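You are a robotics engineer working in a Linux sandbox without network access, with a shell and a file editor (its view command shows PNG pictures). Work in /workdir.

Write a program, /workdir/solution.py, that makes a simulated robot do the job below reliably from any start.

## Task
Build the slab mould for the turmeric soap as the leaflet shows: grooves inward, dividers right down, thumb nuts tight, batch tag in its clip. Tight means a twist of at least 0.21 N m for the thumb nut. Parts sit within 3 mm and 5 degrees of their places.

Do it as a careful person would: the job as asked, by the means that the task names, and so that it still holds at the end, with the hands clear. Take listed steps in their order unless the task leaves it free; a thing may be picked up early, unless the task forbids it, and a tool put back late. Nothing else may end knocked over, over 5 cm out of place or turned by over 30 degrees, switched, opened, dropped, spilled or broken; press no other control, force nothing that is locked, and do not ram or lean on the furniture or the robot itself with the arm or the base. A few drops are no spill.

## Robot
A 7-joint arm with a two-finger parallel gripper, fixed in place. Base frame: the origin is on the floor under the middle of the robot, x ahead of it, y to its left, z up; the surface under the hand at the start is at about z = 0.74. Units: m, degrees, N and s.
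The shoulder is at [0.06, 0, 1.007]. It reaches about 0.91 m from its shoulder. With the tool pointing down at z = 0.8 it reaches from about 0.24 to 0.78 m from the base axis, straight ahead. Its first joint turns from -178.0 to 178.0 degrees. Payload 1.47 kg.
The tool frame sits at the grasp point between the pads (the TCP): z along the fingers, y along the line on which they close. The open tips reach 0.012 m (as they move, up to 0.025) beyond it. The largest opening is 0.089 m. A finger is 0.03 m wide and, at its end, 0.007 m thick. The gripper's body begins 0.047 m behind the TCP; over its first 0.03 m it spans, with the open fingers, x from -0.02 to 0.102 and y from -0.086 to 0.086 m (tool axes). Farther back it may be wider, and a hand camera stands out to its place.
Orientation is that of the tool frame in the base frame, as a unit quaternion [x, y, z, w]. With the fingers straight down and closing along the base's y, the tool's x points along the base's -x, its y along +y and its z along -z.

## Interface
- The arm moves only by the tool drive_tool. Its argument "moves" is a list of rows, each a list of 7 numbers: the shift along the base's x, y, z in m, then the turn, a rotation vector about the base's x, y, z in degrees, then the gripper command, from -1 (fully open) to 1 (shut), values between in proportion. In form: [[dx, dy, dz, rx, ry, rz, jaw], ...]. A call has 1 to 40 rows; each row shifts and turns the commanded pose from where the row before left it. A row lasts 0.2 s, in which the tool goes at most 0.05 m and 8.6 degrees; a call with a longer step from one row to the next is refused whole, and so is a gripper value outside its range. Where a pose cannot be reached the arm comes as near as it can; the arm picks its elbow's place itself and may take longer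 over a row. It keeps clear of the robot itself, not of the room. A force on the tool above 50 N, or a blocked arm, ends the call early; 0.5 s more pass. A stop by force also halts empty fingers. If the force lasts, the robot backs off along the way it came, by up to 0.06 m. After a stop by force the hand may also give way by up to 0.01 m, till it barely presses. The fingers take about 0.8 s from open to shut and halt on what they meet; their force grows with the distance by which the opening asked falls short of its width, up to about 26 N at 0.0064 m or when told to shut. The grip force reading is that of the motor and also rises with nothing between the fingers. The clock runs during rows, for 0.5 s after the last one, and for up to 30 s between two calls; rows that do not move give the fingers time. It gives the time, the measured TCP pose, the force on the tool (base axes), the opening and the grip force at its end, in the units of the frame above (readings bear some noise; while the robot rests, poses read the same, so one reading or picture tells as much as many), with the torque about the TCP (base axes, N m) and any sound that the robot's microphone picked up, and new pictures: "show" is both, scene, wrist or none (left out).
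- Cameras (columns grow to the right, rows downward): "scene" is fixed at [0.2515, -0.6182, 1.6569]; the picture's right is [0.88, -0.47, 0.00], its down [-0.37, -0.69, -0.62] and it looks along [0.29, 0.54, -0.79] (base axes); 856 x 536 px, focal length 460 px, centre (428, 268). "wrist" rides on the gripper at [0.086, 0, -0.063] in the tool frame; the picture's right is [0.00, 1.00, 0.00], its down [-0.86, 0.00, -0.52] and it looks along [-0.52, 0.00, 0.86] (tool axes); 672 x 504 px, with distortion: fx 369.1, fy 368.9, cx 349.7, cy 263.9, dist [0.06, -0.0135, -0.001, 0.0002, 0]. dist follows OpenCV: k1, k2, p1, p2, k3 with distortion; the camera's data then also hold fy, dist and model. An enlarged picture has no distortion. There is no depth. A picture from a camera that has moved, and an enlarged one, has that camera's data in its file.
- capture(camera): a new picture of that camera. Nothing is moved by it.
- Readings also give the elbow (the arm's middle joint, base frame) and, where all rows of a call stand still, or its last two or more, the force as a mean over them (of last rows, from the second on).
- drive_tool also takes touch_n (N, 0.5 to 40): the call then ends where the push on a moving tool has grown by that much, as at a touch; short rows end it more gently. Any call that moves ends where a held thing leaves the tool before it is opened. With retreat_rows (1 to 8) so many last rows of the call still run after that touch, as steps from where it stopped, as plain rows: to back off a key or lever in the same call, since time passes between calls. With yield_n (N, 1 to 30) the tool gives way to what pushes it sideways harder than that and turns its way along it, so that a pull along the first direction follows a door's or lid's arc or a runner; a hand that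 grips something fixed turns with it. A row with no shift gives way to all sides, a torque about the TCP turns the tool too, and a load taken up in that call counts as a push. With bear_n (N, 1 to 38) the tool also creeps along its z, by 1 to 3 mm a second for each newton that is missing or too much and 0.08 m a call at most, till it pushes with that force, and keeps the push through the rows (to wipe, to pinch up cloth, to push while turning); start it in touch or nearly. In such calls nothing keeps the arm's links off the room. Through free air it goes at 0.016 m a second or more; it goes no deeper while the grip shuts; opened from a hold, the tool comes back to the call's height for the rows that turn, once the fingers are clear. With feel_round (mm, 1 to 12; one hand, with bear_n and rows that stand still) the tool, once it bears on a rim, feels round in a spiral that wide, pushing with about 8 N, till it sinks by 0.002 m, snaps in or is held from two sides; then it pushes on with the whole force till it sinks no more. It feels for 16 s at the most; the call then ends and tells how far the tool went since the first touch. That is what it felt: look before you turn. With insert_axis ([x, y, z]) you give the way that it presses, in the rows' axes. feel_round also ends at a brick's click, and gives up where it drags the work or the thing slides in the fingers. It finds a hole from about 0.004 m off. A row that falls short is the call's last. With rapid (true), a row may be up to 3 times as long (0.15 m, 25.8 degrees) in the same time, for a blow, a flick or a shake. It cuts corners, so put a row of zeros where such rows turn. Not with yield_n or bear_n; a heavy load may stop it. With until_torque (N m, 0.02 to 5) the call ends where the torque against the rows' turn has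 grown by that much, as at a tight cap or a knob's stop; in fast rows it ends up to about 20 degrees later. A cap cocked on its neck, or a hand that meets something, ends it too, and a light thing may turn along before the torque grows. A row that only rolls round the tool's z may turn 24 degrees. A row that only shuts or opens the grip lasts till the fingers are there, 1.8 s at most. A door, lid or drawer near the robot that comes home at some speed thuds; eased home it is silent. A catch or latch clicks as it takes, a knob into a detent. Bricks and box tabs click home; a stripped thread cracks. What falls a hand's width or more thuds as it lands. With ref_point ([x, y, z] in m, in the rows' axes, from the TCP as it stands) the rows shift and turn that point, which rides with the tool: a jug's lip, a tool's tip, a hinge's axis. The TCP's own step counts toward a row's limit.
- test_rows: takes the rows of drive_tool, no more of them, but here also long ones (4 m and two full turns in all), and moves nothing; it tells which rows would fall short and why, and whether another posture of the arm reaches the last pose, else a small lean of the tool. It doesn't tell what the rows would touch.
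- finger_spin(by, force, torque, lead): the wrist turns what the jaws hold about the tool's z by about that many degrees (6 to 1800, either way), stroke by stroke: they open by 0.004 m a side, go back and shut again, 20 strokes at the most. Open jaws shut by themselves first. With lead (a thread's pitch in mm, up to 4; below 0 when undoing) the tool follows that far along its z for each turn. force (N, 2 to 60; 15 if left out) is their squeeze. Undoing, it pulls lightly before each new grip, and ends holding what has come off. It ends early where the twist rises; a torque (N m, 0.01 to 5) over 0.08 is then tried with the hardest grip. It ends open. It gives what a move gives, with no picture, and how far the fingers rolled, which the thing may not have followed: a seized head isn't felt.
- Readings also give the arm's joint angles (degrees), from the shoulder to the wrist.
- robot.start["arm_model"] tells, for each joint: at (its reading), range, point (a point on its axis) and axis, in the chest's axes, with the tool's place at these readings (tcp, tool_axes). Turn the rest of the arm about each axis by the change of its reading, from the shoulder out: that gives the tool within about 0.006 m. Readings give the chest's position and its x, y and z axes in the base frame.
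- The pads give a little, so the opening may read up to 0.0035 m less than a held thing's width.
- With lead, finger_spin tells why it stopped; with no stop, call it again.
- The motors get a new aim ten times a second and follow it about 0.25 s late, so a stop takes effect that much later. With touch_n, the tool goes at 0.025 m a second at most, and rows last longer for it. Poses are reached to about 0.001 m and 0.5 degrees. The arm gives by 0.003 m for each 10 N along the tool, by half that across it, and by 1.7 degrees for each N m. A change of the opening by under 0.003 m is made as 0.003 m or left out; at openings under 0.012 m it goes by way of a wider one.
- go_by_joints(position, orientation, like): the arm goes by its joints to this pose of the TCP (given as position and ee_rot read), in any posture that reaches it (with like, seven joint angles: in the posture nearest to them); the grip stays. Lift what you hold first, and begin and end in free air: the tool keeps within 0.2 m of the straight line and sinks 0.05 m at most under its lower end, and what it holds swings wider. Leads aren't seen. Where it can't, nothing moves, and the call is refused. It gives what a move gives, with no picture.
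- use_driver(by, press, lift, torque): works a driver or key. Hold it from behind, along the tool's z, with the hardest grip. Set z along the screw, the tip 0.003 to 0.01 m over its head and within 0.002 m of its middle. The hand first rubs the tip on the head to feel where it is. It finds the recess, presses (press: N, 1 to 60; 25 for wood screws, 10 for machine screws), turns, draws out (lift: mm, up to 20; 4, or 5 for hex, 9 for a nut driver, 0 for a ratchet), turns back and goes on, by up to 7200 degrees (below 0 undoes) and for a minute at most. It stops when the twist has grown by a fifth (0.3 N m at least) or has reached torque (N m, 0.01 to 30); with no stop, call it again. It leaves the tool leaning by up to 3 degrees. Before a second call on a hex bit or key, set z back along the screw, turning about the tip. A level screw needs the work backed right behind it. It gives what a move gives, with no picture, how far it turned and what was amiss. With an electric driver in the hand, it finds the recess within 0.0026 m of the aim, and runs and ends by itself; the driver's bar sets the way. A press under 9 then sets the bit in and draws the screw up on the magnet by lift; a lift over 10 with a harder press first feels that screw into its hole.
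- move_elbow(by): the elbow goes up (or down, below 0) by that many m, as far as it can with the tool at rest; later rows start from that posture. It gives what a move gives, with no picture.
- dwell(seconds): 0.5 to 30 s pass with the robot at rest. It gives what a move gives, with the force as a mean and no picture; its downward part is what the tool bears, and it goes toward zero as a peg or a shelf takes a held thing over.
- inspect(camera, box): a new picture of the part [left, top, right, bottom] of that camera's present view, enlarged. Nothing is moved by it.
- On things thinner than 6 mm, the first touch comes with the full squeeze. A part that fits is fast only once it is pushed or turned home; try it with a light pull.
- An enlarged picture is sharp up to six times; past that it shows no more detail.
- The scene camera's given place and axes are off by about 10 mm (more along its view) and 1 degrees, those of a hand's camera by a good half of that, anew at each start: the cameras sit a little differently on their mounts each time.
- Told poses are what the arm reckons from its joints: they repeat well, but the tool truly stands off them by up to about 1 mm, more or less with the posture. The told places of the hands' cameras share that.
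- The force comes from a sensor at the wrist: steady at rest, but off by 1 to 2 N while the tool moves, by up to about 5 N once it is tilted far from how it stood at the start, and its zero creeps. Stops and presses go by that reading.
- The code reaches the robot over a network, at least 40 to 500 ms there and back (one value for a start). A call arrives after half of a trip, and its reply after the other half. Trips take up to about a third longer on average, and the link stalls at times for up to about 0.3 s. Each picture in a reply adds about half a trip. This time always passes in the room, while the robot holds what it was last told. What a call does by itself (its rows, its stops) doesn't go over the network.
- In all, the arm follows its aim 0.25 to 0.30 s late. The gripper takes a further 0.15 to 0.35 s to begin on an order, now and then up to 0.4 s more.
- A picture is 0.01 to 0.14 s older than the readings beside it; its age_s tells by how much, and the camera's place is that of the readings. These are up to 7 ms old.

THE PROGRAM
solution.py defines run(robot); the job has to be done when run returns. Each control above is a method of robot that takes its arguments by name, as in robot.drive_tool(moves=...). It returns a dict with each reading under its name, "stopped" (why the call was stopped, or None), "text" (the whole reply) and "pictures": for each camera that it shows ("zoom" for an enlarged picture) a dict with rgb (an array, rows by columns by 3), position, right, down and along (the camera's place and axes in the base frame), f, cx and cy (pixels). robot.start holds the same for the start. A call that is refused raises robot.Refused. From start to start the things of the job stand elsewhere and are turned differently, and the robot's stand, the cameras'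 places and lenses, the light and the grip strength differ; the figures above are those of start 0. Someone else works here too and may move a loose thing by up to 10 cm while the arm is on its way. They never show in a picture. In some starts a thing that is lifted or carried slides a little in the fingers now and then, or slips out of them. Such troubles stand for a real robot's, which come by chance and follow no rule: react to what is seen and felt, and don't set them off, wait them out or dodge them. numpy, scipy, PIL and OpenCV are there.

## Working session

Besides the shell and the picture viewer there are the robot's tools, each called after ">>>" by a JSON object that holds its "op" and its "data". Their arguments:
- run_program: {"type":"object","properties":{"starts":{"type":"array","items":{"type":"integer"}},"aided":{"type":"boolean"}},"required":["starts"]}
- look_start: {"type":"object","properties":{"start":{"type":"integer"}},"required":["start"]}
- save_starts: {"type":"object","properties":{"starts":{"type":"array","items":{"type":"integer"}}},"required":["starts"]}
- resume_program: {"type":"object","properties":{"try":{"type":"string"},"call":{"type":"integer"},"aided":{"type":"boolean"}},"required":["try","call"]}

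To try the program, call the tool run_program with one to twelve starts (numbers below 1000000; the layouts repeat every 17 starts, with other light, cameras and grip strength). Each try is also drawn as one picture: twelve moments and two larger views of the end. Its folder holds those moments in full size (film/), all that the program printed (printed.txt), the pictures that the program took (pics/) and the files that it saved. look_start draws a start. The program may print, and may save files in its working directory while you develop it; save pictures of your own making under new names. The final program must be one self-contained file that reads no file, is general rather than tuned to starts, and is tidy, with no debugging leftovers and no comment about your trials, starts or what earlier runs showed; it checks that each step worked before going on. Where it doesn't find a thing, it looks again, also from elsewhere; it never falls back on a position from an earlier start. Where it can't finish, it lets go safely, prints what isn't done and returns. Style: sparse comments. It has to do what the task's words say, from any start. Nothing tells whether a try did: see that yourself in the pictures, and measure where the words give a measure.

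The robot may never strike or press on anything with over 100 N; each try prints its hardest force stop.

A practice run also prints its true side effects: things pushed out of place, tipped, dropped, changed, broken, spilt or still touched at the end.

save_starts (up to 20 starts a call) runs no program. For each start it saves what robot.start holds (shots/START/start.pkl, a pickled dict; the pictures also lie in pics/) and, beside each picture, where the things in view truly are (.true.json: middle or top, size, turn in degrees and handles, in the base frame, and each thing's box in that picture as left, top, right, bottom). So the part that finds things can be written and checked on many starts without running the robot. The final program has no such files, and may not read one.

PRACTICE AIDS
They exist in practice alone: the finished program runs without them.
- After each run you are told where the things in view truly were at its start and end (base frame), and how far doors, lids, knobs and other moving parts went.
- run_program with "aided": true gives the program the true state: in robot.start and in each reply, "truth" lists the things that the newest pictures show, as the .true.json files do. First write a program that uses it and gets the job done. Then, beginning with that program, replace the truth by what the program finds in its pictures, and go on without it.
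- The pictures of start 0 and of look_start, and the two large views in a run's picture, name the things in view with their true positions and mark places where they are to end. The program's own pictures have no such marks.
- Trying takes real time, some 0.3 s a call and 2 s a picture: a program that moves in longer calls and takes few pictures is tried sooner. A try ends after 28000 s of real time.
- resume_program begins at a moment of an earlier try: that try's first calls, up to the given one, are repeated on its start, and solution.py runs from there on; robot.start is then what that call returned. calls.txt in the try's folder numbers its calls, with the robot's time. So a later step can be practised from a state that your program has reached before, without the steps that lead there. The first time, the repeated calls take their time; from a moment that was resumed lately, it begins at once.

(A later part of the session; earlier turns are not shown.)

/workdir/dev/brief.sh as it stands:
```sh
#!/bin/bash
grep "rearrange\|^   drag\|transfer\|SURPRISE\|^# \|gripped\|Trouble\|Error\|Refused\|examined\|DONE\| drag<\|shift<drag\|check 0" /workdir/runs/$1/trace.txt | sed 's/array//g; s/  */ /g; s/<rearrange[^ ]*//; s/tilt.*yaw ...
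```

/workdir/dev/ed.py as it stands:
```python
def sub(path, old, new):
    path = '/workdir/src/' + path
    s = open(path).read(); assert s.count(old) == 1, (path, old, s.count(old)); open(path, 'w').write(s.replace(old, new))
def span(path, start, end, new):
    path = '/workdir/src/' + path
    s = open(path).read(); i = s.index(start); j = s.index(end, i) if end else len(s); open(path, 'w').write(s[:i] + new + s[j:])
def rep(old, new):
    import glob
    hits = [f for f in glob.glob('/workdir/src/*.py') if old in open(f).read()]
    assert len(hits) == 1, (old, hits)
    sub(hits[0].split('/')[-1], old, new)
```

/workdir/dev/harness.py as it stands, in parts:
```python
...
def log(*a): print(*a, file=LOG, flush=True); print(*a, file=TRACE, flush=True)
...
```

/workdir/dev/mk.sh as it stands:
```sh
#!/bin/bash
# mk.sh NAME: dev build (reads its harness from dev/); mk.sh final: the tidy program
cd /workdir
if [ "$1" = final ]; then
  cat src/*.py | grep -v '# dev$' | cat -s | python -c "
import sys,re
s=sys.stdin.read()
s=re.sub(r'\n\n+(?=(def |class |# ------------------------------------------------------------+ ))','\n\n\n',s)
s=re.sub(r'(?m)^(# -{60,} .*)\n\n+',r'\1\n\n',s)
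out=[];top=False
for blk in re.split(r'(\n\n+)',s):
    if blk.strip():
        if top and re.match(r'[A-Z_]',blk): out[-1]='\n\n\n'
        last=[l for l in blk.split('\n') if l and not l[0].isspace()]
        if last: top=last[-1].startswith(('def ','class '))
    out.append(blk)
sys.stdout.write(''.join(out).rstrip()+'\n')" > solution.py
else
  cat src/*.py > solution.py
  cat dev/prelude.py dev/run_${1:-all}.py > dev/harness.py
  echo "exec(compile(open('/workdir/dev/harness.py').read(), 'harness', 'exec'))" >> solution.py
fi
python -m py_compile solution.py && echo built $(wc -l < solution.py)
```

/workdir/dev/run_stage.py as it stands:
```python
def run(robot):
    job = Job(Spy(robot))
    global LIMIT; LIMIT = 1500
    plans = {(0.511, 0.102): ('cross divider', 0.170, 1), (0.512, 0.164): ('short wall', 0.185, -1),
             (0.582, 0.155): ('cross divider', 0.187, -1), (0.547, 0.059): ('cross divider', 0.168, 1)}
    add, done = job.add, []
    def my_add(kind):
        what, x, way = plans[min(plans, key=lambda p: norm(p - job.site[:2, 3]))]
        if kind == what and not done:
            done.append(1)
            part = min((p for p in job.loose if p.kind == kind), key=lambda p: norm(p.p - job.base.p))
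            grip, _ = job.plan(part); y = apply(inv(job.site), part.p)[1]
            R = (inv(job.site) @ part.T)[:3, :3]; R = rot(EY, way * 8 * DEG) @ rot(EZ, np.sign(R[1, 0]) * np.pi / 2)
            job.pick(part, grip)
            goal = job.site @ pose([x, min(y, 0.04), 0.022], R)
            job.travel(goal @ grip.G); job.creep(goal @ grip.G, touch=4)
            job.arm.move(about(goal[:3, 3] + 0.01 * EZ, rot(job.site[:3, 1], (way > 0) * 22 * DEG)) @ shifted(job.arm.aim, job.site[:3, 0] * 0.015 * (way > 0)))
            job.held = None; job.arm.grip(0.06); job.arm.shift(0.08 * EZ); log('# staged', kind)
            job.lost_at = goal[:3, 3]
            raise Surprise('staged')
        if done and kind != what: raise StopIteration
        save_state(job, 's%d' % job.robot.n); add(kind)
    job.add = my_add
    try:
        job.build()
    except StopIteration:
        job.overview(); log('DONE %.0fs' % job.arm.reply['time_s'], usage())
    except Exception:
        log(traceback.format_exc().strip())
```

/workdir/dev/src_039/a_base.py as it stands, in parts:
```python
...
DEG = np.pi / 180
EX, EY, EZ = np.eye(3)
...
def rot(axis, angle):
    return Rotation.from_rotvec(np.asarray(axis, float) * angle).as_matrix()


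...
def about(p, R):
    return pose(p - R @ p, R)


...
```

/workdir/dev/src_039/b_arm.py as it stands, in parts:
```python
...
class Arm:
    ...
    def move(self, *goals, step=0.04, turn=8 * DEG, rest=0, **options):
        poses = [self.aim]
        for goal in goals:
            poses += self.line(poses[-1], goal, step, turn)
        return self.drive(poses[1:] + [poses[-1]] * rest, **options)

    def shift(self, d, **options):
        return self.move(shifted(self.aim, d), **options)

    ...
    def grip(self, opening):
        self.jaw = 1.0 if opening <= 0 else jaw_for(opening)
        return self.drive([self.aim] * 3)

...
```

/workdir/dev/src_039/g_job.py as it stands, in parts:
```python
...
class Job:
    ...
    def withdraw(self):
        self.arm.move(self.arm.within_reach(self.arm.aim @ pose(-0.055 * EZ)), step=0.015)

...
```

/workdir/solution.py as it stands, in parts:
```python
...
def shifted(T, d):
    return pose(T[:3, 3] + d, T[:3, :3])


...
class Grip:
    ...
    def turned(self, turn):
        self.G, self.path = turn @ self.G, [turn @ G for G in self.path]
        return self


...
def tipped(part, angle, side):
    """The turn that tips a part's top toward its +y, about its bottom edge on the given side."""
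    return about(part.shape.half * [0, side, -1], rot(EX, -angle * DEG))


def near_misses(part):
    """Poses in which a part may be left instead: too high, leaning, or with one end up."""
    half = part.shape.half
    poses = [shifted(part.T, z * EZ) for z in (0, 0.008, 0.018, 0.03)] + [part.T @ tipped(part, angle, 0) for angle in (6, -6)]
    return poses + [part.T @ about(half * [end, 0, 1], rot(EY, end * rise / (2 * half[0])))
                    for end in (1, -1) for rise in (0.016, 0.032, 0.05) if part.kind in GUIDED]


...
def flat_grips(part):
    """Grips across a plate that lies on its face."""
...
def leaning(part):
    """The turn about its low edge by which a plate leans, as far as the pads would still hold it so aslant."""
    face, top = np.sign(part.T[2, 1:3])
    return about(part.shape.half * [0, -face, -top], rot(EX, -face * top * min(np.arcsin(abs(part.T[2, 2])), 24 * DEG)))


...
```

```bash
cd /workdir/dev; python - <<'EOF'
s=open('run_stage.py').read()
s=s.replace("rot(EY, way * 8 * DEG)","rot(EY, way * (19 if 'wall' in kind else 8) * DEG)")
i=s.index("            job.arm.move(about("); j=s.index("            job.lost_at")
s=s[:i]+"            job.arm.shift(0.002 * EZ); job.held = None; job.arm.grip(grip.width + 0.012); job.withdraw(); log('# staged', kind)\n"+s[j:]
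s=s.replace("min(y, 0.04), 0.022]","min(y, 0.04), 0.0]").replace("0.170, 1","0.171, 1").replace("0.168, 1","0.170, 1")
open('run_stage.py','w').write(s)
EOF
./mk.sh stage; sed -n 10,20p run_stage.py
```

```text
built 2109
            done.append(1)
            part = min((p for p in job.loose if p.kind == kind), key=lambda p: norm(p.p - job.base.p))
            grip, _ = job.plan(part); y = apply(inv(job.site), part.p)[1]
            R = (inv(job.site) @ part.T)[:3, :3]; R = rot(EY, way * (19 if 'wall' in kind else 8) * DEG) @ rot(EZ, np.sign(R[1, 0]) * np.pi / 2)
            job.pick(part, grip)
            goal = job.site @ pose([x, min(y, 0.04), 0.0], R)
            job.travel(goal @ grip.G); job.creep(goal @ grip.G, touch=4)
            job.arm.shift(0.002 * EZ); job.held = None; job.arm.grip(grip.width + 0.012); job.withdraw(); log('# staged', kind)
            job.lost_at = goal[:3, 3]
            raise Surprise('staged')
        if done and kind != what: raise StopIteration
```

>>> {"op": "run_program", "data": {"starts": [222,227,235,182], "aided": true}}

```text
start 222: the program ran to its end; ended at 1158 s after 608 calls; force stops 0; side effects: none; picture: runs/039_start222/film.png
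truly, at the start (base frame, m): mould base middle [0.511, 0.102, 0.786], turned -90.0 degrees; short mould wall middle [0.544, -0.294, 0.773], turned -7.0 degrees; long divider middle [0.489, 0.463, 0.773], turned 6.0 degrees; clamp bar middle [0.497, 0.381, 0.754], turned -84.0 degrees; long mould wall middle [0.479, 0.557, 0.773], turned -174.0 degrees; long mould wall middle [0.484, 0.507, 0.773], turned -174.0 degrees; long divider middle [0.492, 0.425, 0.773], turned 6.0 degrees; clamp bar middle [0.502, 0.334, 0.754], turned -84.0 degrees; short mould wall middle [0.538, -0.34, 0.773], turned -7.0 degrees; cross divider middle [0.565, -0.128, 0.773], turned -7.0 degrees; cross divider middle [0.56, -0.169, 0.773], turned -7.0 degrees; cross divider middle [0.554, -0.21, 0.773], turned -7.0 degrees; batch tag middle [0.374, -0.319, 0.789], turned -7.0 degrees; cross divider middle [0.549, -0.251, 0.773], turned -7.0 degrees; thumb nut middle [0.431, -0.112, 0.756], turned -97.0 degrees; thumb nut middle [0.363, -0.118, 0.756], turned -59.0 degrees
truly, at the end (base frame, m): mould base middle [0.495, 0.101, 0.786], turned -95.0 degrees; short mould wall middle [0.487, -0.013, 0.785], turned -5.0 degrees; long divider middle [0.523, 0.098, 0.785], turned 85.0 degrees; clamp bar middle [0.497, 0.381, 0.754], turned -84.0 degrees; long mould wall middle [0.408, 0.108, 0.785], turned -95.0 degrees; long mould wall middle [0.584, 0.093, 0.785], turned 85.0 degrees; long divider middle [0.47, 0.103, 0.785], turned 85.0 degrees; clamp bar middle [0.502, 0.334, 0.754], turned -84.0 degrees; short mould wall middle [0.507, 0.214, 0.785], turned 175.0 degrees; cross divider middle [0.502, 0.166, 0.785], turned -5.0 degrees; cross divider middle [0.495, 0.079, 0.785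], turned -5.0 degrees; cross divider middle [0.498, 0.122, 0.785], turned -5.0 degrees; batch tag middle [0.374, -0.319, 0.789], turned -7.0 degrees; cross divider middle [0.491, 0.035, 0.785], turned -5.0 degrees; thumb nut middle [0.539, -0.341, 0.756], turned -134.0 degrees; thumb nut middle [0.489, 0.462, 0.756], turned 0.0 degrees

start 227: the program ran to its end; ended at 810 s after 331 calls; force stops 0; side effects: none; picture: runs/039_start227/film.png
truly, at the start (base frame, m): mould base middle [0.512, 0.164, 0.786], turned -88.0 degrees; short mould wall middle [0.585, -0.221, 0.773], turned 0.0 degrees; long divider middle [0.535, 0.494, 0.773], turned 0.0 degrees; clamp bar middle [0.535, 0.412, 0.754], turned -90.0 degrees; long mould wall middle [0.535, 0.588, 0.773], turned 180.0 degrees; long mould wall middle [0.535, 0.538, 0.773], turned 180.0 degrees; long divider middle [0.535, 0.456, 0.773], turned 0.0 degrees; clamp bar middle [0.535, 0.364, 0.754], turned -90.0 degrees; short mould wall middle [0.585, -0.267, 0.773], turned 0.0 degrees; cross divider middle [0.585, -0.054, 0.773], turned 0.0 degrees; cross divider middle [0.585, -0.095, 0.773], turned 0.0 degrees; cross divider middle [0.585, -0.136, 0.773], turned 0.0 degrees; batch tag middle [0.42, -0.267, 0.789], turned 0.0 degrees; cross divider middle [0.585, -0.177, 0.773], turned 0.0 degrees; thumb nut middle [0.468, -0.042, 0.756], turned 34.0 degrees; thumb nut middle [0.376, -0.094, 0.756], turned -156.0 degrees
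truly, at the end (base frame, m): mould base middle [0.512, 0.164, 0.786], turned -88.0 degrees; short mould wall middle [0.509, 0.279, 0.785], turned -178.0 degrees; long divider middle [0.535, 0.494, 0.773], turned 0.0 degrees; clamp bar middle [0.535, 0.412, 0.754], turned -90.0 degrees; long mould wall middle [0.6, 0.168, 0.785], turned 92.0 degrees; long mould wall middle [0.424, 0.162, 0.785], turned -88.0 degrees; long divider middle [0.535, 0.456, 0.773], turned 0.0 degrees; clamp bar middle [0.535, 0.364, 0.754], turned -90.0 degrees; short mould wall middle [0.516, 0.051, 0.785], turned 2.0 degrees; cross divider middle [0.585, -0.056, 0.773], turned 0.0 degrees; cross divider middle [0.585, -0.095, 0.773], turned 0.0 degrees; cross divider middle [0.585, -0.136, 0.773], turned 0.0 degrees; batch tag middle [0.42, -0.267, 0.789], turned 0.0 degrees; cross divider middle [0.585, -0.177, 0.773], turned 0.0 degrees; thumb nut middle [0.586, -0.268, 0.756], turned 180.0 degrees; thumb nut middle [0.45, -0.158, 0.756], turned -90.0 degrees

start 235: the program ran to its end; ended at 943 s after 516 calls; force stops 0; side effects: none; picture: runs/039_start235/film.png
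truly, at the start (base frame, m): mould base middle [0.582, 0.155, 0.786], turned -89.0 degrees; short mould wall middle [0.657, -0.232, 0.773], turned 3.0 degrees; long divider middle [0.592, 0.52, 0.773], turned 0.0 degrees; clamp bar middle [0.592, 0.438, 0.754], turned -90.0 degrees; long mould wall middle [0.592, 0.614, 0.773], turned 180.0 degrees; long mould wall middle [0.592, 0.564, 0.773], turned 180.0 degrees; long divider middle [0.592, 0.482, 0.773], turned 0.0 degrees; clamp bar middle [0.591, 0.39, 0.754], turned -90.0 degrees; short mould wall middle [0.659, -0.278, 0.773], turned 3.0 degrees; cross divider middle [0.648, -0.065, 0.773], turned 3.0 degrees; cross divider middle [0.65, -0.106, 0.773], turned 3.0 degrees; cross divider middle [0.652, -0.147, 0.773], turned 3.0 degrees; batch tag middle [0.494, -0.286, 0.789], turned 3.0 degrees; cross divider middle [0.654, -0.188, 0.773], turned 3.0 degrees; thumb nut middle [0.464, -0.056, 0.756], turned -91.0 degrees; thumb nut middle [0.411, -0.1, 0.748], turned 44.0 degrees
truly, at the end (base frame, m): mould base middle [0.582, 0.155, 0.786], turned -89.0 degrees; short mould wall middle [0.585, 0.04, 0.785], turned 1.0 degrees; long divider middle [0.61, 0.154, 0.785], turned 90.0 degrees; clamp bar middle [0.591, 0.436, 0.754], turned -90.0 degrees; long mould wall middle [0.493, 0.153, 0.785], turned -89.0 degrees; long mould wall middle [0.671, 0.155, 0.785], turned 91.0 degrees; long divider middle [0.556, 0.154, 0.785], turned 90.0 degrees; clamp bar middle [0.591, 0.388, 0.754], turned -90.0 degrees; short mould wall middle [0.582, 0.268, 0.785], turned -179.0 degrees; cross divider middle [0.583, 0.22, 0.785], turned 1.0 degrees; cross divider middle [0.584, 0.088, 0.785], turned 1.0 degrees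; cross divider middle [0.583, 0.132, 0.785], turned 1.0 degrees; batch tag middle [0.496, -0.3, 0.789], turned 5.0 degrees; cross divider middle [0.583, 0.177, 0.785], turned 1.0 degrees; thumb nut middle [0.458, -0.068, 0.756], turned -90.0 degrees; thumb nut middle [0.41, -0.101, 0.748], turned 40.0 degrees

start 182: the program ran to its end; ended at 958 s after 541 calls; force stops 0; side effects: none; picture: runs/039_start182/film.png
truly, at the start (base frame, m): mould base middle [0.547, 0.059, 0.786], turned -87.0 degrees; short mould wall middle [0.602, -0.357, 0.773], turned -1.0 degrees; long divider middle [0.535, 0.394, 0.773], turned 0.0 degrees; clamp bar middle [0.535, 0.312, 0.754], turned -90.0 degrees; long mould wall middle [0.544, 0.578, 0.77], turned 146.0 degrees; long mould wall middle [0.535, 0.438, 0.773], turned -180.0 degrees; long divider middle [0.535, 0.356, 0.773], turned 0.0 degrees; clamp bar middle [0.535, 0.264, 0.754], turned -90.0 degrees; short mould wall middle [0.601, -0.403, 0.773], turned -1.0 degrees; cross divider middle [0.605, -0.19, 0.773], turned -1.0 degrees; cross divider middle [0.604, -0.231, 0.773], turned -1.0 degrees; cross divider middle [0.603, -0.272, 0.773], turned -1.0 degrees; batch tag middle [0.436, -0.4, 0.789], turned -1.0 degrees; cross divider middle [0.603, -0.313, 0.773], turned -1.0 degrees; thumb nut middle [0.442, -0.17, 0.756], turned -127.0 degrees; thumb nut middle [0.424, -0.239, 0.756], turned -91.0 degrees
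truly, at the end (base frame, m): mould base middle [0.547, 0.059, 0.786], turned -87.0 degrees; short mould wall middle [0.553, -0.054, 0.785], turned 3.0 degrees; long divider middle [0.574, 0.061, 0.785], turned 93.0 degrees; clamp bar middle [0.535, 0.312, 0.754], turned -90.0 degrees; long mould wall middle [0.458, 0.054, 0.785], turned -87.0 degrees; long mould wall middle [0.636, 0.064, 0.785], turned 93.0 degrees; long divider middle [0.52, 0.058, 0.785], turned 93.0 degrees; clamp bar middle [0.535, 0.264, 0.754], turned -90.0 degrees; short mould wall middle [0.542, 0.174, 0.785], turned -177.0 degrees; cross divider middle [0.551, -0.006, 0.785], turned 3.0 degrees; cross divider middle [0.544, 0.126, 0.785], turned 3.0 degrees; cross divider middle [0.546, 0.082, 0.785], turned 3.0 degrees; batch tag middle [0.436, -0.4, 0.789], turned -1.0 degrees; cross divider middle [0.548, 0.038, 0.785], turned 3.0 degrees; thumb nut middle [0.441, -0.169, 0.756], turned -126.0 degrees; thumb nut middle [0.424, -0.239, 0.756], turned -91.0 degrees
```

```bash
cd /workdir; for s in 222 227 235 182; do echo == $s; dev/brief.sh 039_start$s | awk '/# staged/{p=1} p' | grep -v "^@.*pick\|^@.*elbow\|gripped 3.9\|gripped 4.1\|check 0.[89]" | sed 's/cost.*\] //; s/M \[.*\] w/w/' | cut -c1-110; done
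```

```text
== 222
# staged cross divider
SURPRISE staged
 examined 0.91 [-0.4 0.6 0.1 -0.8 0. -0.2] [-1.7 98.6 16.7]
# cross divider [271.9 49.8 11.7] [ 0.3 0.2 100. ] 605s
# cross divider [312.6 44.6 11.5] [ 0.3 0.3 100. ] 657s
# cross divider [353.4 39.6 11.6] [ 0.4 0.2 100. ] 711s
# rearrange cross divider [(([186.6, 43.9, -13.4]), ([-1.7, 98.6, 16.7]))]
 transfer open 42 1
 gripped 28.1 short 0.0
 examined 0.93 [0.2 1.4 1.1 0. 0. 1.3] [ 0. 0. 100.]
# rearrange cross divider [(([186.6, 43.9, -13.4]), ([-1.7, 98.6, 16.7]))]
 transfer open 42 1
 gripped 28.1 short 0.0
 examined 0.93 [ 0.9 -0.1 0.7 0. 0. 0.1] [ 0. 0. 100.]
# rearrange cross divider [(([186.6, 43.9, -13.4]), ([-1.7, 98.6, 16.7]))]
 drag [-180. 0.4 0. ] [ -0. -0. -100.]
@455 891s drag [559.4 -83.9 774.6] yaw -99.6 F [ 1.4 0.2 10.2] w 5.2 
@456 899s shift<drag [378.6 -83.3 776.8] yaw -99.6 F [ 0.3 1.1 12.8] w 4.9 
 examined 0.91 [-0.7 2.5 0. 9.4 -0.6 1. ] [ 0.1 100. 0.4]
# rearrange cross divider [(([ 185.1, -133.1, -10.9]), ([ 0.1, 100. , 0.4]))]
 transfer open 64 1
SURPRISE the fingers met something
 examined 0.87 [-0.2 0.7 -0.1 -0. -0. 0.1] [ 0.1 100. 0.2]
# rearrange cross divider [(([ 185.2, -132.9, -10.9]), ([ 0.1, 100. , 0.2]))]
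 transfer open 64 1
 gripped 49.9 short 3.1
 examined 0.87 [ 0.8 0.7 -0. 0.3 -0. 0.1] [ 0.2 100. -0.6]
# cross divider [-94. -6.2 52.3] [ 0.2 100. -0.6] 1094s
DONE 1157s cpu 114s mem 219MB
== 227
# staged short wall
SURPRISE staged
 examined 0.92 [-0.3 0.5 0.7 -0.4 0.2 -0.2] [ 0.1 83.9 54.4]
# rearrange short wall [(([190.5, 39.8, -2.7]), ([ 0.1, 83.9, 54.4]))]
# short wall [434.9 55. 12. ] [ 0.2 0.3 100. ] 441s
 gripped 12.0 short 0.0
# rearrange short wall [(([190.5, 39.8, -2.7]), ([ 0.1, 83.9, 54.4]))]
# rearrange short wall [(([190.5, 39.8, -2.7]), ([ 0.1, 83.9, 54.4]))]
 transfer open 42 1
 gripped 28.0 short 0.0
 examined 0.94 [ 0.2 0.7 0.6 -0. -0. -0.4] [ 0. 0. 100.]
# rearrange short wall [(([190.5, 39.8, -2.7]), ([ 0.1, 83.9, 54.4]))]
# rearrange short wall [(([190.5, 39.8, -2.7]), ([ 0.1, 83.9, 54.4]))]
 transfer open 42 1
 gripped 28.0 short 2.9
 examined 0.94 [-0.6 0.6 1. 0. 0. 1.1] [ 0. 0. 100.]
# rearrange short wall [(([190.5, 39.8, -2.7]), ([ 0.1, 83.9, 54.4]))]
 drag [-90. -0.4 0. ] [ -0. -0. -100.]
@280 698s drag [563.6 -24.3 791.8] yaw -92.8 F [0. 0.6 8.3] w 6.4 
@281 703s shift<drag [476.7 -23.1 787.9] yaw -92.5 F [3.6 2.8 8.8] w 7.6 
 examined 0.91 [ 2. -1.4 0.5 2. 3.7 2.2] [ 0. 85.7 51.5]
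# short wall [187.3 -42.1 -3.5] [ 0. 85.7 51.5] 729s
 gripped 12.0 short 0.0
DONE 810s cpu 166s mem 223MB
== 235
# staged cross divider
SURPRISE staged
 examined 0.91 [-0.1 -0.4 -0.3 0.7 0.3 0.4] [ 0.3 -83.8 54.6]
# rearrange cross divider [(([173.3, 41.7, -6.1]), ([ 0.3, -83.8, 54.6]))]
 drag [-149.9 -4.5 0. ] [ 1.6 50. -86.6]
@319 602s drag [629.1 -19.4 784.8] yaw -1.9 F [-3.7 -1.6 11.6] w 6.4 
@320 609s shift<drag [482.4 -24.2 782.7] yaw -2.1 F [ 2.7 -3.4 8.2] w 6.4 
 examined 0.92 [ 0.9 0.8 0.8 -4.3 0.9 -0.5] [ 0.2 -87.7 48.1]
# rearrange cross divider [(([ 176.9, -102. , -7.1]), ([ 0.2, -87.7, 48.1]))]
 drag [-30. -0.3 0. ] [ 49.9 -2.8 -86.6]
@340 651s drag [485.5 -24.6 787.3] yaw -93.0 F [-2.2 -0.6 9.3] w 5.5 
@341 654s shift<drag [458. -24.8 774.4] yaw -93.1 F [-0.2 -0.3 -0.4] w 6.0 
 examined 0.93 [ 3.1 6.2 -11.7 -28.8 0. 0. ] [ 0.2 -100. -0. ]
# cross divider [261.6 65. 11. ] [ 0.3 0.5 100. ] 671s
# cross divider [302.7 66.8 11.1] [ 0.2 0.3 100. ] 721s
# cross divider [343.9 68.7 11. ] [ 0.4 0.1 100. ] 771s
# rearrange cross divider [(([ 185.1, -124.8, -18.2]), ([ 0.2, -100. , -0. ]))]
 transfer open 64 1
 gripped 49.9 short 0.5
 examined 0.89 [ 1. -0.6 0.3 0.3 -0.1 0.1] [ 0.2 -100. 0.5]
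# cross divider [-32.1 1.3 51.3] [ 0.2 -100. 0.5] 870s
DONE 943s cpu 114s mem 221MB
== 182
# staged cross divider
SURPRISE staged
 examined 0.92 [ 0.4 -0. 0.7 -1. -0.2 -0. ] [ 0. 100. 0.7]
# cross divider [293.5 44.9 15.3] [ 0.7 0.7 100. ] 578s
# cross divider [334.4 42.7 15. ] [ 0.6 0.1 100. ] 655s
# cross divider [375.3 39.9 14.7] [ 0.9 -0.4 100. ] 709s
# rearrange cross divider [(([189.4, 44.5, -16.6]), ([ 0. , 100. , 0.7]))]
 drag [-179.8 -8.9 0. ] [ -0. 0. -100.]
@446 791s drag [ 600.2 -128.2 770.2] yaw 166.6 F [-2.1 0.7 11.3] w 5.9 
@447 799s shift<drag [ 421.8 -135.3 769.5] yaw 166.8 F [2.4 0.7 8.5] w 5.9 
 examined 0.85 [ 2.5 -0.9 1.2 -0.5 -1.7 0.3] [ 0.5 100. 1.5]
# rearrange cross divider [(([ 188.5, -131.6, -17.4]), ([ 0.5, 100. , 1.5]))]
 transfer open 64 1
 gripped 49.9 short 1.5
 examined 0.83 [ 1.3 1.2 -0.9 0.1 0.1 -0.2] [ 0.1 100. -0.7]
# cross divider [32. 1.8 52.4] [ 0.1 100. -0.7] 874s
DONE 957s cpu 128s mem 219MB
```

```bash
cd /workdir; ls -l --time-style=+%H:%M runs/039_start222 | awk '{print $6,$7}' | sort | sed -n '2,4p;$p' ; ls -ld --time-style=+%H:%M runs/03[789]* | awk '{print $6,$7}'; uptime; ps aux --sort=-%cpu | head -4 | cut -c1-150; dev/mk.sh final; cp solution.py dev/final_040.py; awk 'length>126{print FILENAME": "FNR": "length}' solution.py; grep -n "log(\|# dev\|keep(\|mm(\|usage(\|open(" solution.py; python -m pyflakes solution.py 2>&1 | head; python - <<'EOF'
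import ast,re,builtins
s=open('/workdir/solution.py').read(); t=ast.parse(s)
names=[n.name for n in ast.walk(t) if isinstance(n,(ast.FunctionDef,ast.ClassDef))]+[x.id for n in t.body if isinstance(n,ast.Assign) for g in n.targets for x in ast.walk(g) if isinstance(x,ast.Name)]
print('unused',[n for n in set(names) if len(re.findall(r'\b'+n+r'\b',s))<2])
for f in ast.walk(t):
    if isinstance(f,ast.FunctionDef):
        st={x.id for x in ast.walk(f) if isinstance(x,ast.Name) and isinstance(x.ctx,ast.Store)}|{a.arg for a in f.args.args}
        ld={x.id for x in ast.walk(f) if isinstance(x,ast.Name) and isinstance(x.ctx,ast.Load)}
        u=st-ld-{'_','self'}
        if u: print(f.name,u)
stored={x.id for x in ast.walk(t) if isinstance(x,ast.Name) and isinstance(x.ctx,ast.Store)}|{x.arg for x in ast.walk(t) if isinstance(x,ast.arg)}|set(names)|{(a.asname or a.name) for n in ast.walk(t) if isinstance(n,(ast.Import,ast.ImportFrom)) for a in n.names}|set(dir(builtins))|{n.name for n in ast.walk(t) if isinstance(n,ast.ExceptHandler)}
print('undefined',{x.id for x in ast.walk(t) if isinstance(x,ast.Name)}-stored)
EOF
grep -n "leaning" solution.py; grep -n "#" solution.py | grep -v -- "-----"
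```

```text
00:00 calls.txt
00:00 film.png
14:22 printed.txt
15:10 film
12:27 runs/037_start182
11:40 runs/037_start211
11:59 runs/037_start222
12:40 runs/037_start227
11:45 runs/037_start230
12:52 runs/037_start235
14:18 runs/038_start222
15:07 runs/039_start182
15:10 runs/039_start222
14:52 runs/039_start227
15:03 runs/039_start235
 19:54:13 up 14:21,  0 users,  load average: 0.00, 0.00, 0.00
USER       PID %CPU %MEM    VSZ   RSS TTY      STAT START   TIME COMMAND
root         1  0.3  0.3  65612 13668 ?        S<Ll 05:33   3:03 /process_api --firecracker-init --addr 0.0.0.0:2024 --max-ws-buffer-size 32768 --bloc
root      6576  0.0  0.0      0     0 ?        I    14:22   0:01 [kworker/0:2-cgroup_pidlist_destroy]
built 2075
solution.py: 1063: 127
solution.py: 1640: 128
686:    pixels = np.log(np.vstack([view.rgb[:300:4, ::4].reshape(-1, 3) for view in views]) + 4.0)
694:        logs = (np.log(cv2.GaussianBlur(view.rgb.astype(np.float32), (3, 3), 0.7) + 4) - view.lens.cast).astype(np.float32)
940:                patches.append((abs(np.log(size)), plan.place(cells.mean(0), heading(axis), z)))
python3.13: No module named pyflakes
unused ['run']
undefined set()
1061:    """Poses in which a part may be left instead: too high, leaning, or with one end up."""
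1068:def leaning_grips(part):
1092:def leaning(part):
1510:        kind, leaning = part.kind, abs(part.T[2, 1]) > 0.3 and part.kind not in ("clamp bar", "thumb nut")
1515:        for _ in range(1 + (leaning and "wall" in kind)):
1516:            grips = (lever_grips(part) if leaning else []) + (self.standing_grips(part) if abs(part.T[2, 1]) < 0.85 else [])
1520:            if leaning and "wall" in kind:
1526:        return top_grips(part) + (leaning_grips(part) if "wall" in part.kind and not racked else [])
1639:            tip = leaning(part)
991:    # Parts that hide each other are made out better once the others are known.
1454:        # The picture does not tell the tilt of a nut, or of a divider, which is seen edge on.
1858:        # A firm push would make the tag spring aslant as it is let go.
```

```bash
cd /workdir/dev; cat > e8.py <<'EOF'
from ed import *
rep("def leaning(part):","def slant(part):")
rep('''            tip = leaning(part)
            ways.append(([grip.turned(inv(tip)) for grip in flat_grips(part)], [(cost, T @ tip) for cost, T in flat], inv(tip)))
''','''            tip = slant(part)
            grips = [grip.turned(inv(tip)) for grip in flat_grips(part)]
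            ways.append((grips, [(cost, T @ tip) for cost, T in flat], inv(tip)))
''')
rep('''    poses = [shifted(part.T, z * EZ) for z in (0, 0.008, 0.018, 0.03)] + [part.T @ tipped(part, angle, 0) for angle in (6, -6)]
''','''    poses = [shifted(part.T, z * EZ) for z in (0, 0.008, 0.018, 0.03)]
    poses += [part.T @ tipped(part, angle, 0) for angle in (6, -6)]
''')
EOF
python e8.py; cd ..; dev/mk.sh final; cp solution.py dev/final_040.py; rm -rf dev/src_040; cp -r src dev/src_040; awk 'length>126{print FNR}' solution.py; head -30 solution.py; ls -ld --time-style=+%H:%M runs/036* | awk '{print $6}' | sort | tail -1; ls -l --time-style=+%H:%M runs/036_start204/printed.txt | awk '{print $6}'
```

```text
built 2077
"""Builds the slab mould: finds every part with the hand camera, fits it to its place and checks it."""
from contextlib import suppress
from itertools import product

import cv2
import numpy as np
from numpy.linalg import inv, norm
from scipy.spatial.transform import Rotation

MM = 1e-3
DEG = np.pi / 180
EX, EY, EZ = np.eye(3)


class Trouble(Exception):
    """A step that cannot be finished."""


class Surprise(Exception):
    """Things are not where they were thought to be: look again."""


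# ---------------------------------------------------------------- poses

def rot(axis, angle):
    return Rotation.from_rotvec(np.asarray(axis, float) * angle).as_matrix()


def pose(p=(0, 0, 0), R=None):
    T = np.eye(4)
10:45
08:53
```

```bash
cd /workdir && wc -l solution.py && cmp solution.py dev/final_040.py && python -c "import ast;ast.parse(open('solution.py').read());print('ok')" && ls runs | tail -5
```

```text
2077 solution.py
ok
038_start222
039_start182
039_start222
039_start227
039_start235
```

>>> {"op": "run_program", "data": {"starts": [306,311,316]}}

```text
start 306: the program ran to its end; ended at 1756 s after 631 calls; force stops 0; side effects: none; picture: runs/040_start306/film.png
truly, at the start (base frame, m): mould base middle [0.553, 0.003, 0.786], turned -89.0 degrees; short mould wall middle [0.647, -0.406, 0.773], turned -6.0 degrees; long divider middle [0.585, 0.344, 0.773], turned 0.0 degrees; clamp bar middle [0.585, 0.262, 0.754], turned -90.0 degrees; long mould wall middle [0.591, 0.536, 0.765], turned -17.0 degrees; long mould wall middle [0.585, 0.388, 0.773], turned 180.0 degrees; long divider middle [0.585, 0.306, 0.773], turned 0.0 degrees; clamp bar middle [0.585, 0.214, 0.754], turned -90.0 degrees; short mould wall middle [0.642, -0.452, 0.773], turned -6.0 degrees; cross divider middle [0.663, -0.24, 0.773], turned -6.0 degrees; cross divider middle [0.659, -0.281, 0.773], turned -6.0 degrees; cross divider middle [0.655, -0.322, 0.773], turned -6.0 degrees; batch tag middle [0.478, -0.436, 0.789], turned -6.0 degrees; cross divider middle [0.651, -0.362, 0.773], turned -6.0 degrees; thumb nut middle [0.528, -0.214, 0.756], turned -118.0 degrees; thumb nut middle [0.444, -0.253, 0.756], turned -143.0 degrees
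truly, at the end (base frame, m): mould base middle [0.553, 0.003, 0.786], turned -89.0 degrees; short mould wall middle [0.552, 0.118, 0.785], turned -179.0 degrees; long divider middle [0.581, 0.004, 0.785], turned -89.0 degrees; clamp bar middle [0.556, -0.13, 0.816], turned -88.0 degrees; long mould wall middle [0.642, 0.006, 0.785], turned 91.0 degrees; long mould wall middle [0.465, 0.002, 0.785], turned -89.0 degrees; long divider middle [0.527, 0.003, 0.785], turned -89.0 degrees; clamp bar middle [0.55, 0.138, 0.816], turned -89.0 degrees; short mould wall middle [0.557, -0.111, 0.785], turned 1.0 degrees; cross divider middle [0.553, 0.07, 0.785], turned 1.0 degrees; cross divider middle [0.554, 0.026, 0.785], turned 1.0 degrees; cross divider middle [0.554, -0.018, 0.785], turned 1.0 degrees; batch tag middle [0.443, 0.001, 0.801], turned -89.0 degrees; cross divider middle [0.555, -0.062, 0.785], turned 1.0 degrees; thumb nut middle [0.638, 0.139, 0.83], turned -116.0 degrees; thumb nut middle [0.462, 0.135, 0.83], turned -105.0 degrees
The mould is built, its nuts are tight and the tag is in its clip.

start 311: the program ran to its end; ended at 1971 s after 667 calls; force stops 0; side effects: none; picture: runs/040_start311/film.png
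truly, at the start (base frame, m): mould base middle [0.477, 0.013, 0.786], turned -93.0 degrees; short mould wall middle [0.564, -0.395, 0.773], turned -1.0 degrees; long divider middle [0.485, 0.344, 0.773], turned 0.0 degrees; clamp bar middle [0.485, 0.262, 0.754], turned -90.0 degrees; long mould wall middle [0.605, 0.514, 0.765], turned -175.0 degrees; long mould wall middle [0.485, 0.388, 0.773], turned 180.0 degrees; long divider middle [0.485, 0.306, 0.773], turned 0.0 degrees; clamp bar middle [0.485, 0.214, 0.754], turned -90.0 degrees; short mould wall middle [0.563, -0.441, 0.773], turned -1.0 degrees; cross divider middle [0.566, -0.228, 0.773], turned -1.0 degrees; cross divider middle [0.565, -0.269, 0.773], turned -1.0 degrees; cross divider middle [0.565, -0.31, 0.773], turned -1.0 degrees; batch tag middle [0.398, -0.439, 0.789], turned -1.0 degrees; cross divider middle [0.564, -0.351, 0.773], turned -1.0 degrees; thumb nut middle [0.431, -0.226, 0.756], turned -91.0 degrees; thumb nut middle [0.371, -0.271, 0.756], turned -24.0 degrees
truly, at the end (base frame, m): mould base middle [0.477, 0.013, 0.786], turned -92.0 degrees; short mould wall middle [0.474, -0.1, 0.785], turned -2.0 degrees; long divider middle [0.505, 0.012, 0.785], turned 88.0 degrees; clamp bar middle [0.472, -0.121, 0.816], turned -92.0 degrees; long mould wall middle [0.566, 0.009, 0.785], turned 88.0 degrees; long mould wall middle [0.389, 0.017, 0.785], turned -92.0 degrees; long divider middle [0.451, 0.014, 0.785], turned 88.0 degrees; clamp bar middle [0.483, 0.147, 0.816], turned -93.0 degrees; short mould wall middle [0.483, 0.127, 0.785], turned 178.0 degrees; cross divider middle [0.48, 0.079, 0.785], turned -3.0 degrees; cross divider middle [0.479, 0.035, 0.785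], turned -2.0 degrees; cross divider middle [0.477, -0.009, 0.785], turned -3.0 degrees; batch tag middle [0.368, 0.017, 0.801], turned 87.0 degrees; cross divider middle [0.475, -0.053, 0.785], turned -2.0 degrees; thumb nut middle [0.559, -0.125, 0.83], turned -71.0 degrees; thumb nut middle [0.383, -0.117, 0.83], turned -17.0 degrees
The mould is built, its nuts are tight and the tag is in its clip.

start 316: the program ran to its end; ended at 1711 s after 606 calls; force stops 0; side effects: none; picture: runs/040_start316/film.png
truly, at the start (base frame, m): mould base middle [0.46, 0.109, 0.786], turned -93.0 degrees; short mould wall middle [0.558, -0.289, 0.773], turned 9.0 degrees; long divider middle [0.485, 0.444, 0.773], turned 0.0 degrees; clamp bar middle [0.485, 0.362, 0.754], turned -90.0 degrees; long mould wall middle [0.507, 0.631, 0.769], turned 155.0 degrees; long mould wall middle [0.485, 0.488, 0.773], turned 180.0 degrees; long divider middle [0.485, 0.406, 0.773], turned 0.0 degrees; clamp bar middle [0.485, 0.314, 0.754], turned -90.0 degrees; short mould wall middle [0.565, -0.334, 0.773], turned 9.0 degrees; cross divider middle [0.533, -0.124, 0.773], turned 9.0 degrees; cross divider middle [0.539, -0.164, 0.773], turned 9.0 degrees; cross divider middle [0.545, -0.205, 0.773], turned 9.0 degrees; batch tag middle [0.402, -0.359, 0.789], turned 9.0 degrees; cross divider middle [0.551, -0.245, 0.773], turned 9.0 degrees; thumb nut middle [0.399, -0.144, 0.756], turned -81.0 degrees; thumb nut middle [0.352, -0.172, 0.756], turned -88.0 degrees
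truly, at the end (base frame, m): mould base middle [0.459, 0.109, 0.786], turned -94.0 degrees; long divider middle [0.487, 0.106, 0.785], turned 86.0 degrees; clamp bar middle [0.451, -0.025, 0.816], turned -93.0 degrees; long mould wall middle [0.548, 0.102, 0.785], turned 86.0 degrees; long mould wall middle [0.371, 0.114, 0.785], turned -94.0 degrees; long divider middle [0.433, 0.11, 0.785], turned 87.0 degrees; clamp bar middle [0.468, 0.243, 0.816], turned -94.0 degrees; short mould wall middle [0.468, 0.222, 0.785], turned 176.0 degrees; cross divider middle [0.462, 0.13, 0.785], turned -4.0 degrees; cross divider middle [0.465, 0.174, 0.785], turned -4.0 degrees; cross divider middle [0.459, 0.086, 0.785], turned -4.0 degrees; batch tag middle [0.35, 0.116, 0.801], turned 86.0 degrees; cross divider middle [0.456, 0.042, 0.785], turned -4.0 degrees; thumb nut middle [0.38, 0.248, 0.83], turned -71.0 degrees; thumb nut middle [0.539, -0.031, 0.83], turned -81.0 degrees; thumb nut middle [0.556, 0.237, 0.83], turned -114.0 degrees
The mould is built, its nuts are tight and the tag is in its clip.
```

View /workdir/runs/040_start306/film.png

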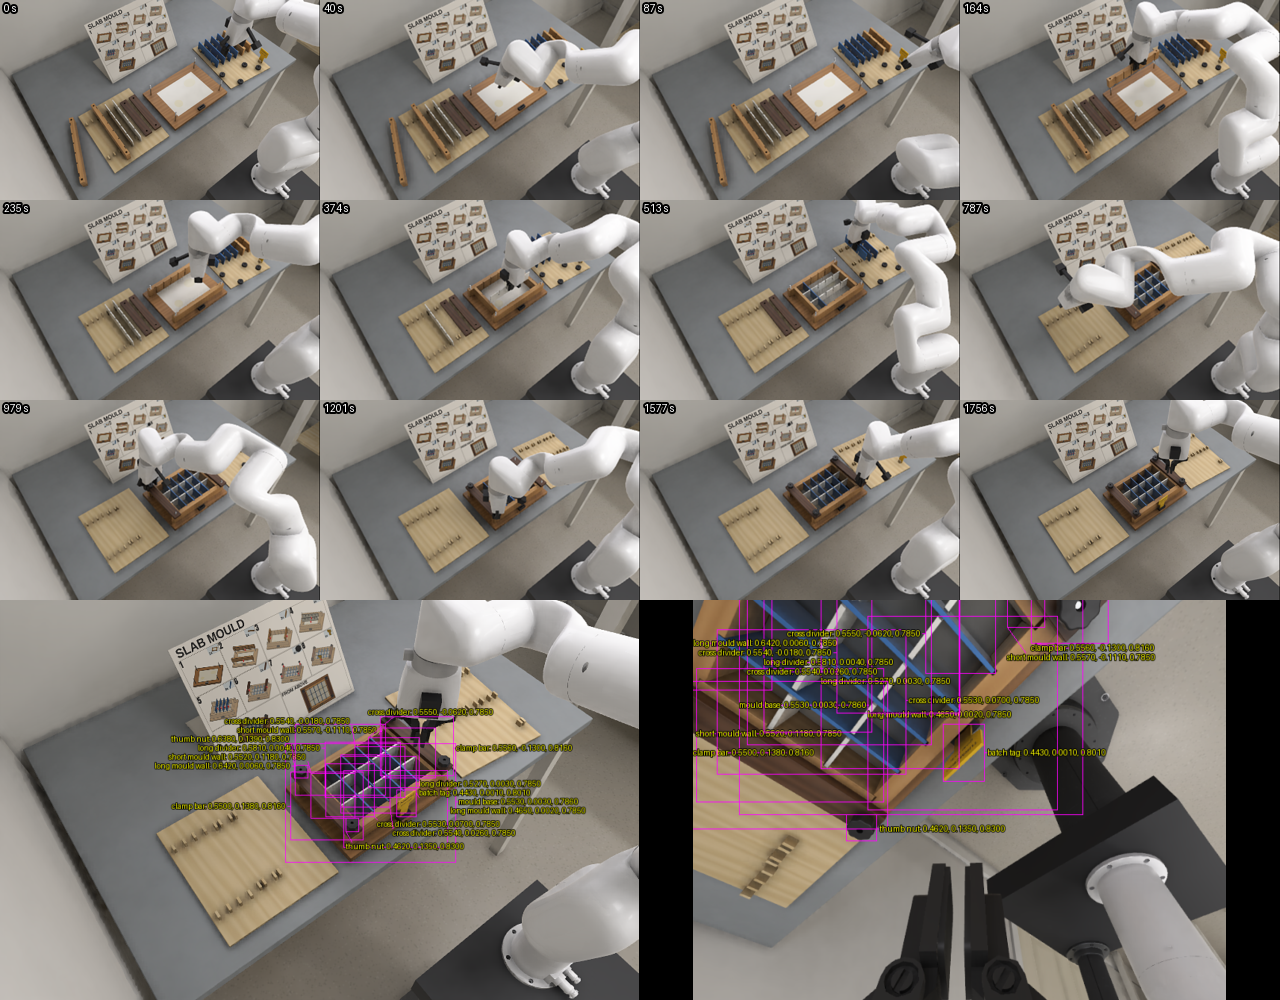

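```bash
cd /workdir && ls runs/040_start306 runs/040_start306/film && cat runs/040_start3*/printed.txt && ls dev
```

```text
runs/040_start306:
calls.txt
film
film.png
pics
printed.txt
solution.py

runs/040_start306/film:
00_0s.png
01_40s.png
02_87s.png
03_164s.png
04_235s.png
05_374s.png
06_513s.png
07_787s.png
08_979s.png
09_1201s.png
10_1577s.png
11_1756s.png
The mould is built, its nuts are tight and the tag is in its clip.
The mould is built, its nuts are tight and the tag is in its clip.
The mould is built, its nuts are tight and the tag is in its clip.
a.py
b.py
brief.sh
c.py
cal.pkl
cal0.py
cases1.pkl
cases2.pkl
crop.py
e1.py
e2.py
e3.py
e4.py
e5.py
e6.py
e7.py
e8.py
ed.py
final_027.py
final_040.py
harness.py
job0.py
job1.py
job2.py
kin.py
lay.py
layouts.pkl
lib.py
meas.py
meas2.py
mini.py
mk.sh
mont.py
old
prelude.py
run_all.py
run_drag.py
run_drop.py
run_elbow.py
run_gutter.py
run_lever.py
run_nut.py
run_resume.py
run_spin.py
run_stage.py
run_survey.py
run_tag.py
seg.sh
show.py
shw.py
sides.py
sites.pkl
src_018
src_026
src_032
src_033
src_034
src_035
src_036
src_037
src_039
src_040
st.py
stages.py
state
sum.py
t1.py
t10.py
t11.py
t12.py
t13.py
t14.py
t15.py
t16.py
t17.py
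t18.py
t19.py
t2.py
t20.py
t21.py
t22.py
t23.py
t24.py
t25.py
t26.py
t27.py
t28.py
t29.py
t3.py
t30.py
t31.py
t32.py
t33.py
t34.py
t35.py
t36.py
t37.py
t38.py
t39.py
t4.py
t40.py
t41.py
t42.py
t43.py
t44.py
t45.py
t46.py
t47.py
t48.py
t49.py
t5.py
t50.py
t51.py
t52.py
t53.py
t54.py
t55.py
t56.py
t6.py
t7.py
t8.py
t9.py
want.txt
```

```bash
cd /workdir && ls -la --time-style=full-iso runs/040_start306 runs/040_start311 runs/040_start316 | cut -c24- ; ls -la --time-style=full-iso runs/040_start311/pics | sed -n '4p;$p'; ls runs/040_start311/pics | wc -l; tail -5 runs/040_start311/calls.txt | cut -c1-400; df -h . | tail -1
```

```text
ent    4096 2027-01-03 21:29:06.488482594 +0000 .
ent    4096 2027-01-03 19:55:16.292245122 +0000 ..
ent   14138 1970-01-01 00:00:00.000000000 +0000 calls.txt
ent    4096 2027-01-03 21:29:06.404482590 +0000 film
ent 1643253 1970-01-01 00:00:00.000000000 +0000 film.png
ent   12288 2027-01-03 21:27:37.718027836 +0000 pics
ent      67 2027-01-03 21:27:41.264574173 +0000 printed.txt
ent  103169 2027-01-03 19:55:16.065187190 +0000 solution.py



ent    4096 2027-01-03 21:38:39.428506760 +0000 .
ent    4096 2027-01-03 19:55:16.292245122 +0000 ..
ent   14911 1970-01-01 00:00:00.000000000 +0000 calls.txt
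ent    4096 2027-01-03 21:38:39.176506749 +0000 film
ent 1517486 1970-01-01 00:00:00.000000000 +0000 film.png
ent   12288 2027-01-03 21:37:09.148210535 +0000 pics
ent      67 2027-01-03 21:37:13.590182102 +0000 printed.txt
ent  103169 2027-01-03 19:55:15.498592025 +0000 solution.py



ent    4096 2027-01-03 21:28:16.544480487 +0000 .
ent    4096 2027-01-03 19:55:16.292245122 +0000 ..
ent   13627 1970-01-01 00:00:00.000000000 +0000 calls.txt
ent    4096 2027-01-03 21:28:16.328480478 +0000 film
ent 1472516 1970-01-01 00:00:00.000000000 +0000 film.png
ent   12288 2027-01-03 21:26:37.346578355 +0000 pics
ent      67 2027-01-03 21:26:40.745168126 +0000 printed.txt
ent  103169 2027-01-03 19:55:16.297763966 +0000 solution.py
-rw-r--r-- 1 agent agent    200 1970-01-01 00:00:00.000000000 +0000 000_scene.json
-rw-r--r-- 1 agent agent 542319 1970-01-01 00:00:00.000000000 +0000 727_zoom.png
274
659 1962.8 s inspect
660 1967.0 s drive_tool
661 1968.2 s drive_tool
662 1968.7 s inspect
663 1970.9 s drive_tool
/dev/vda        252G  5.6G   76G   7% /
```

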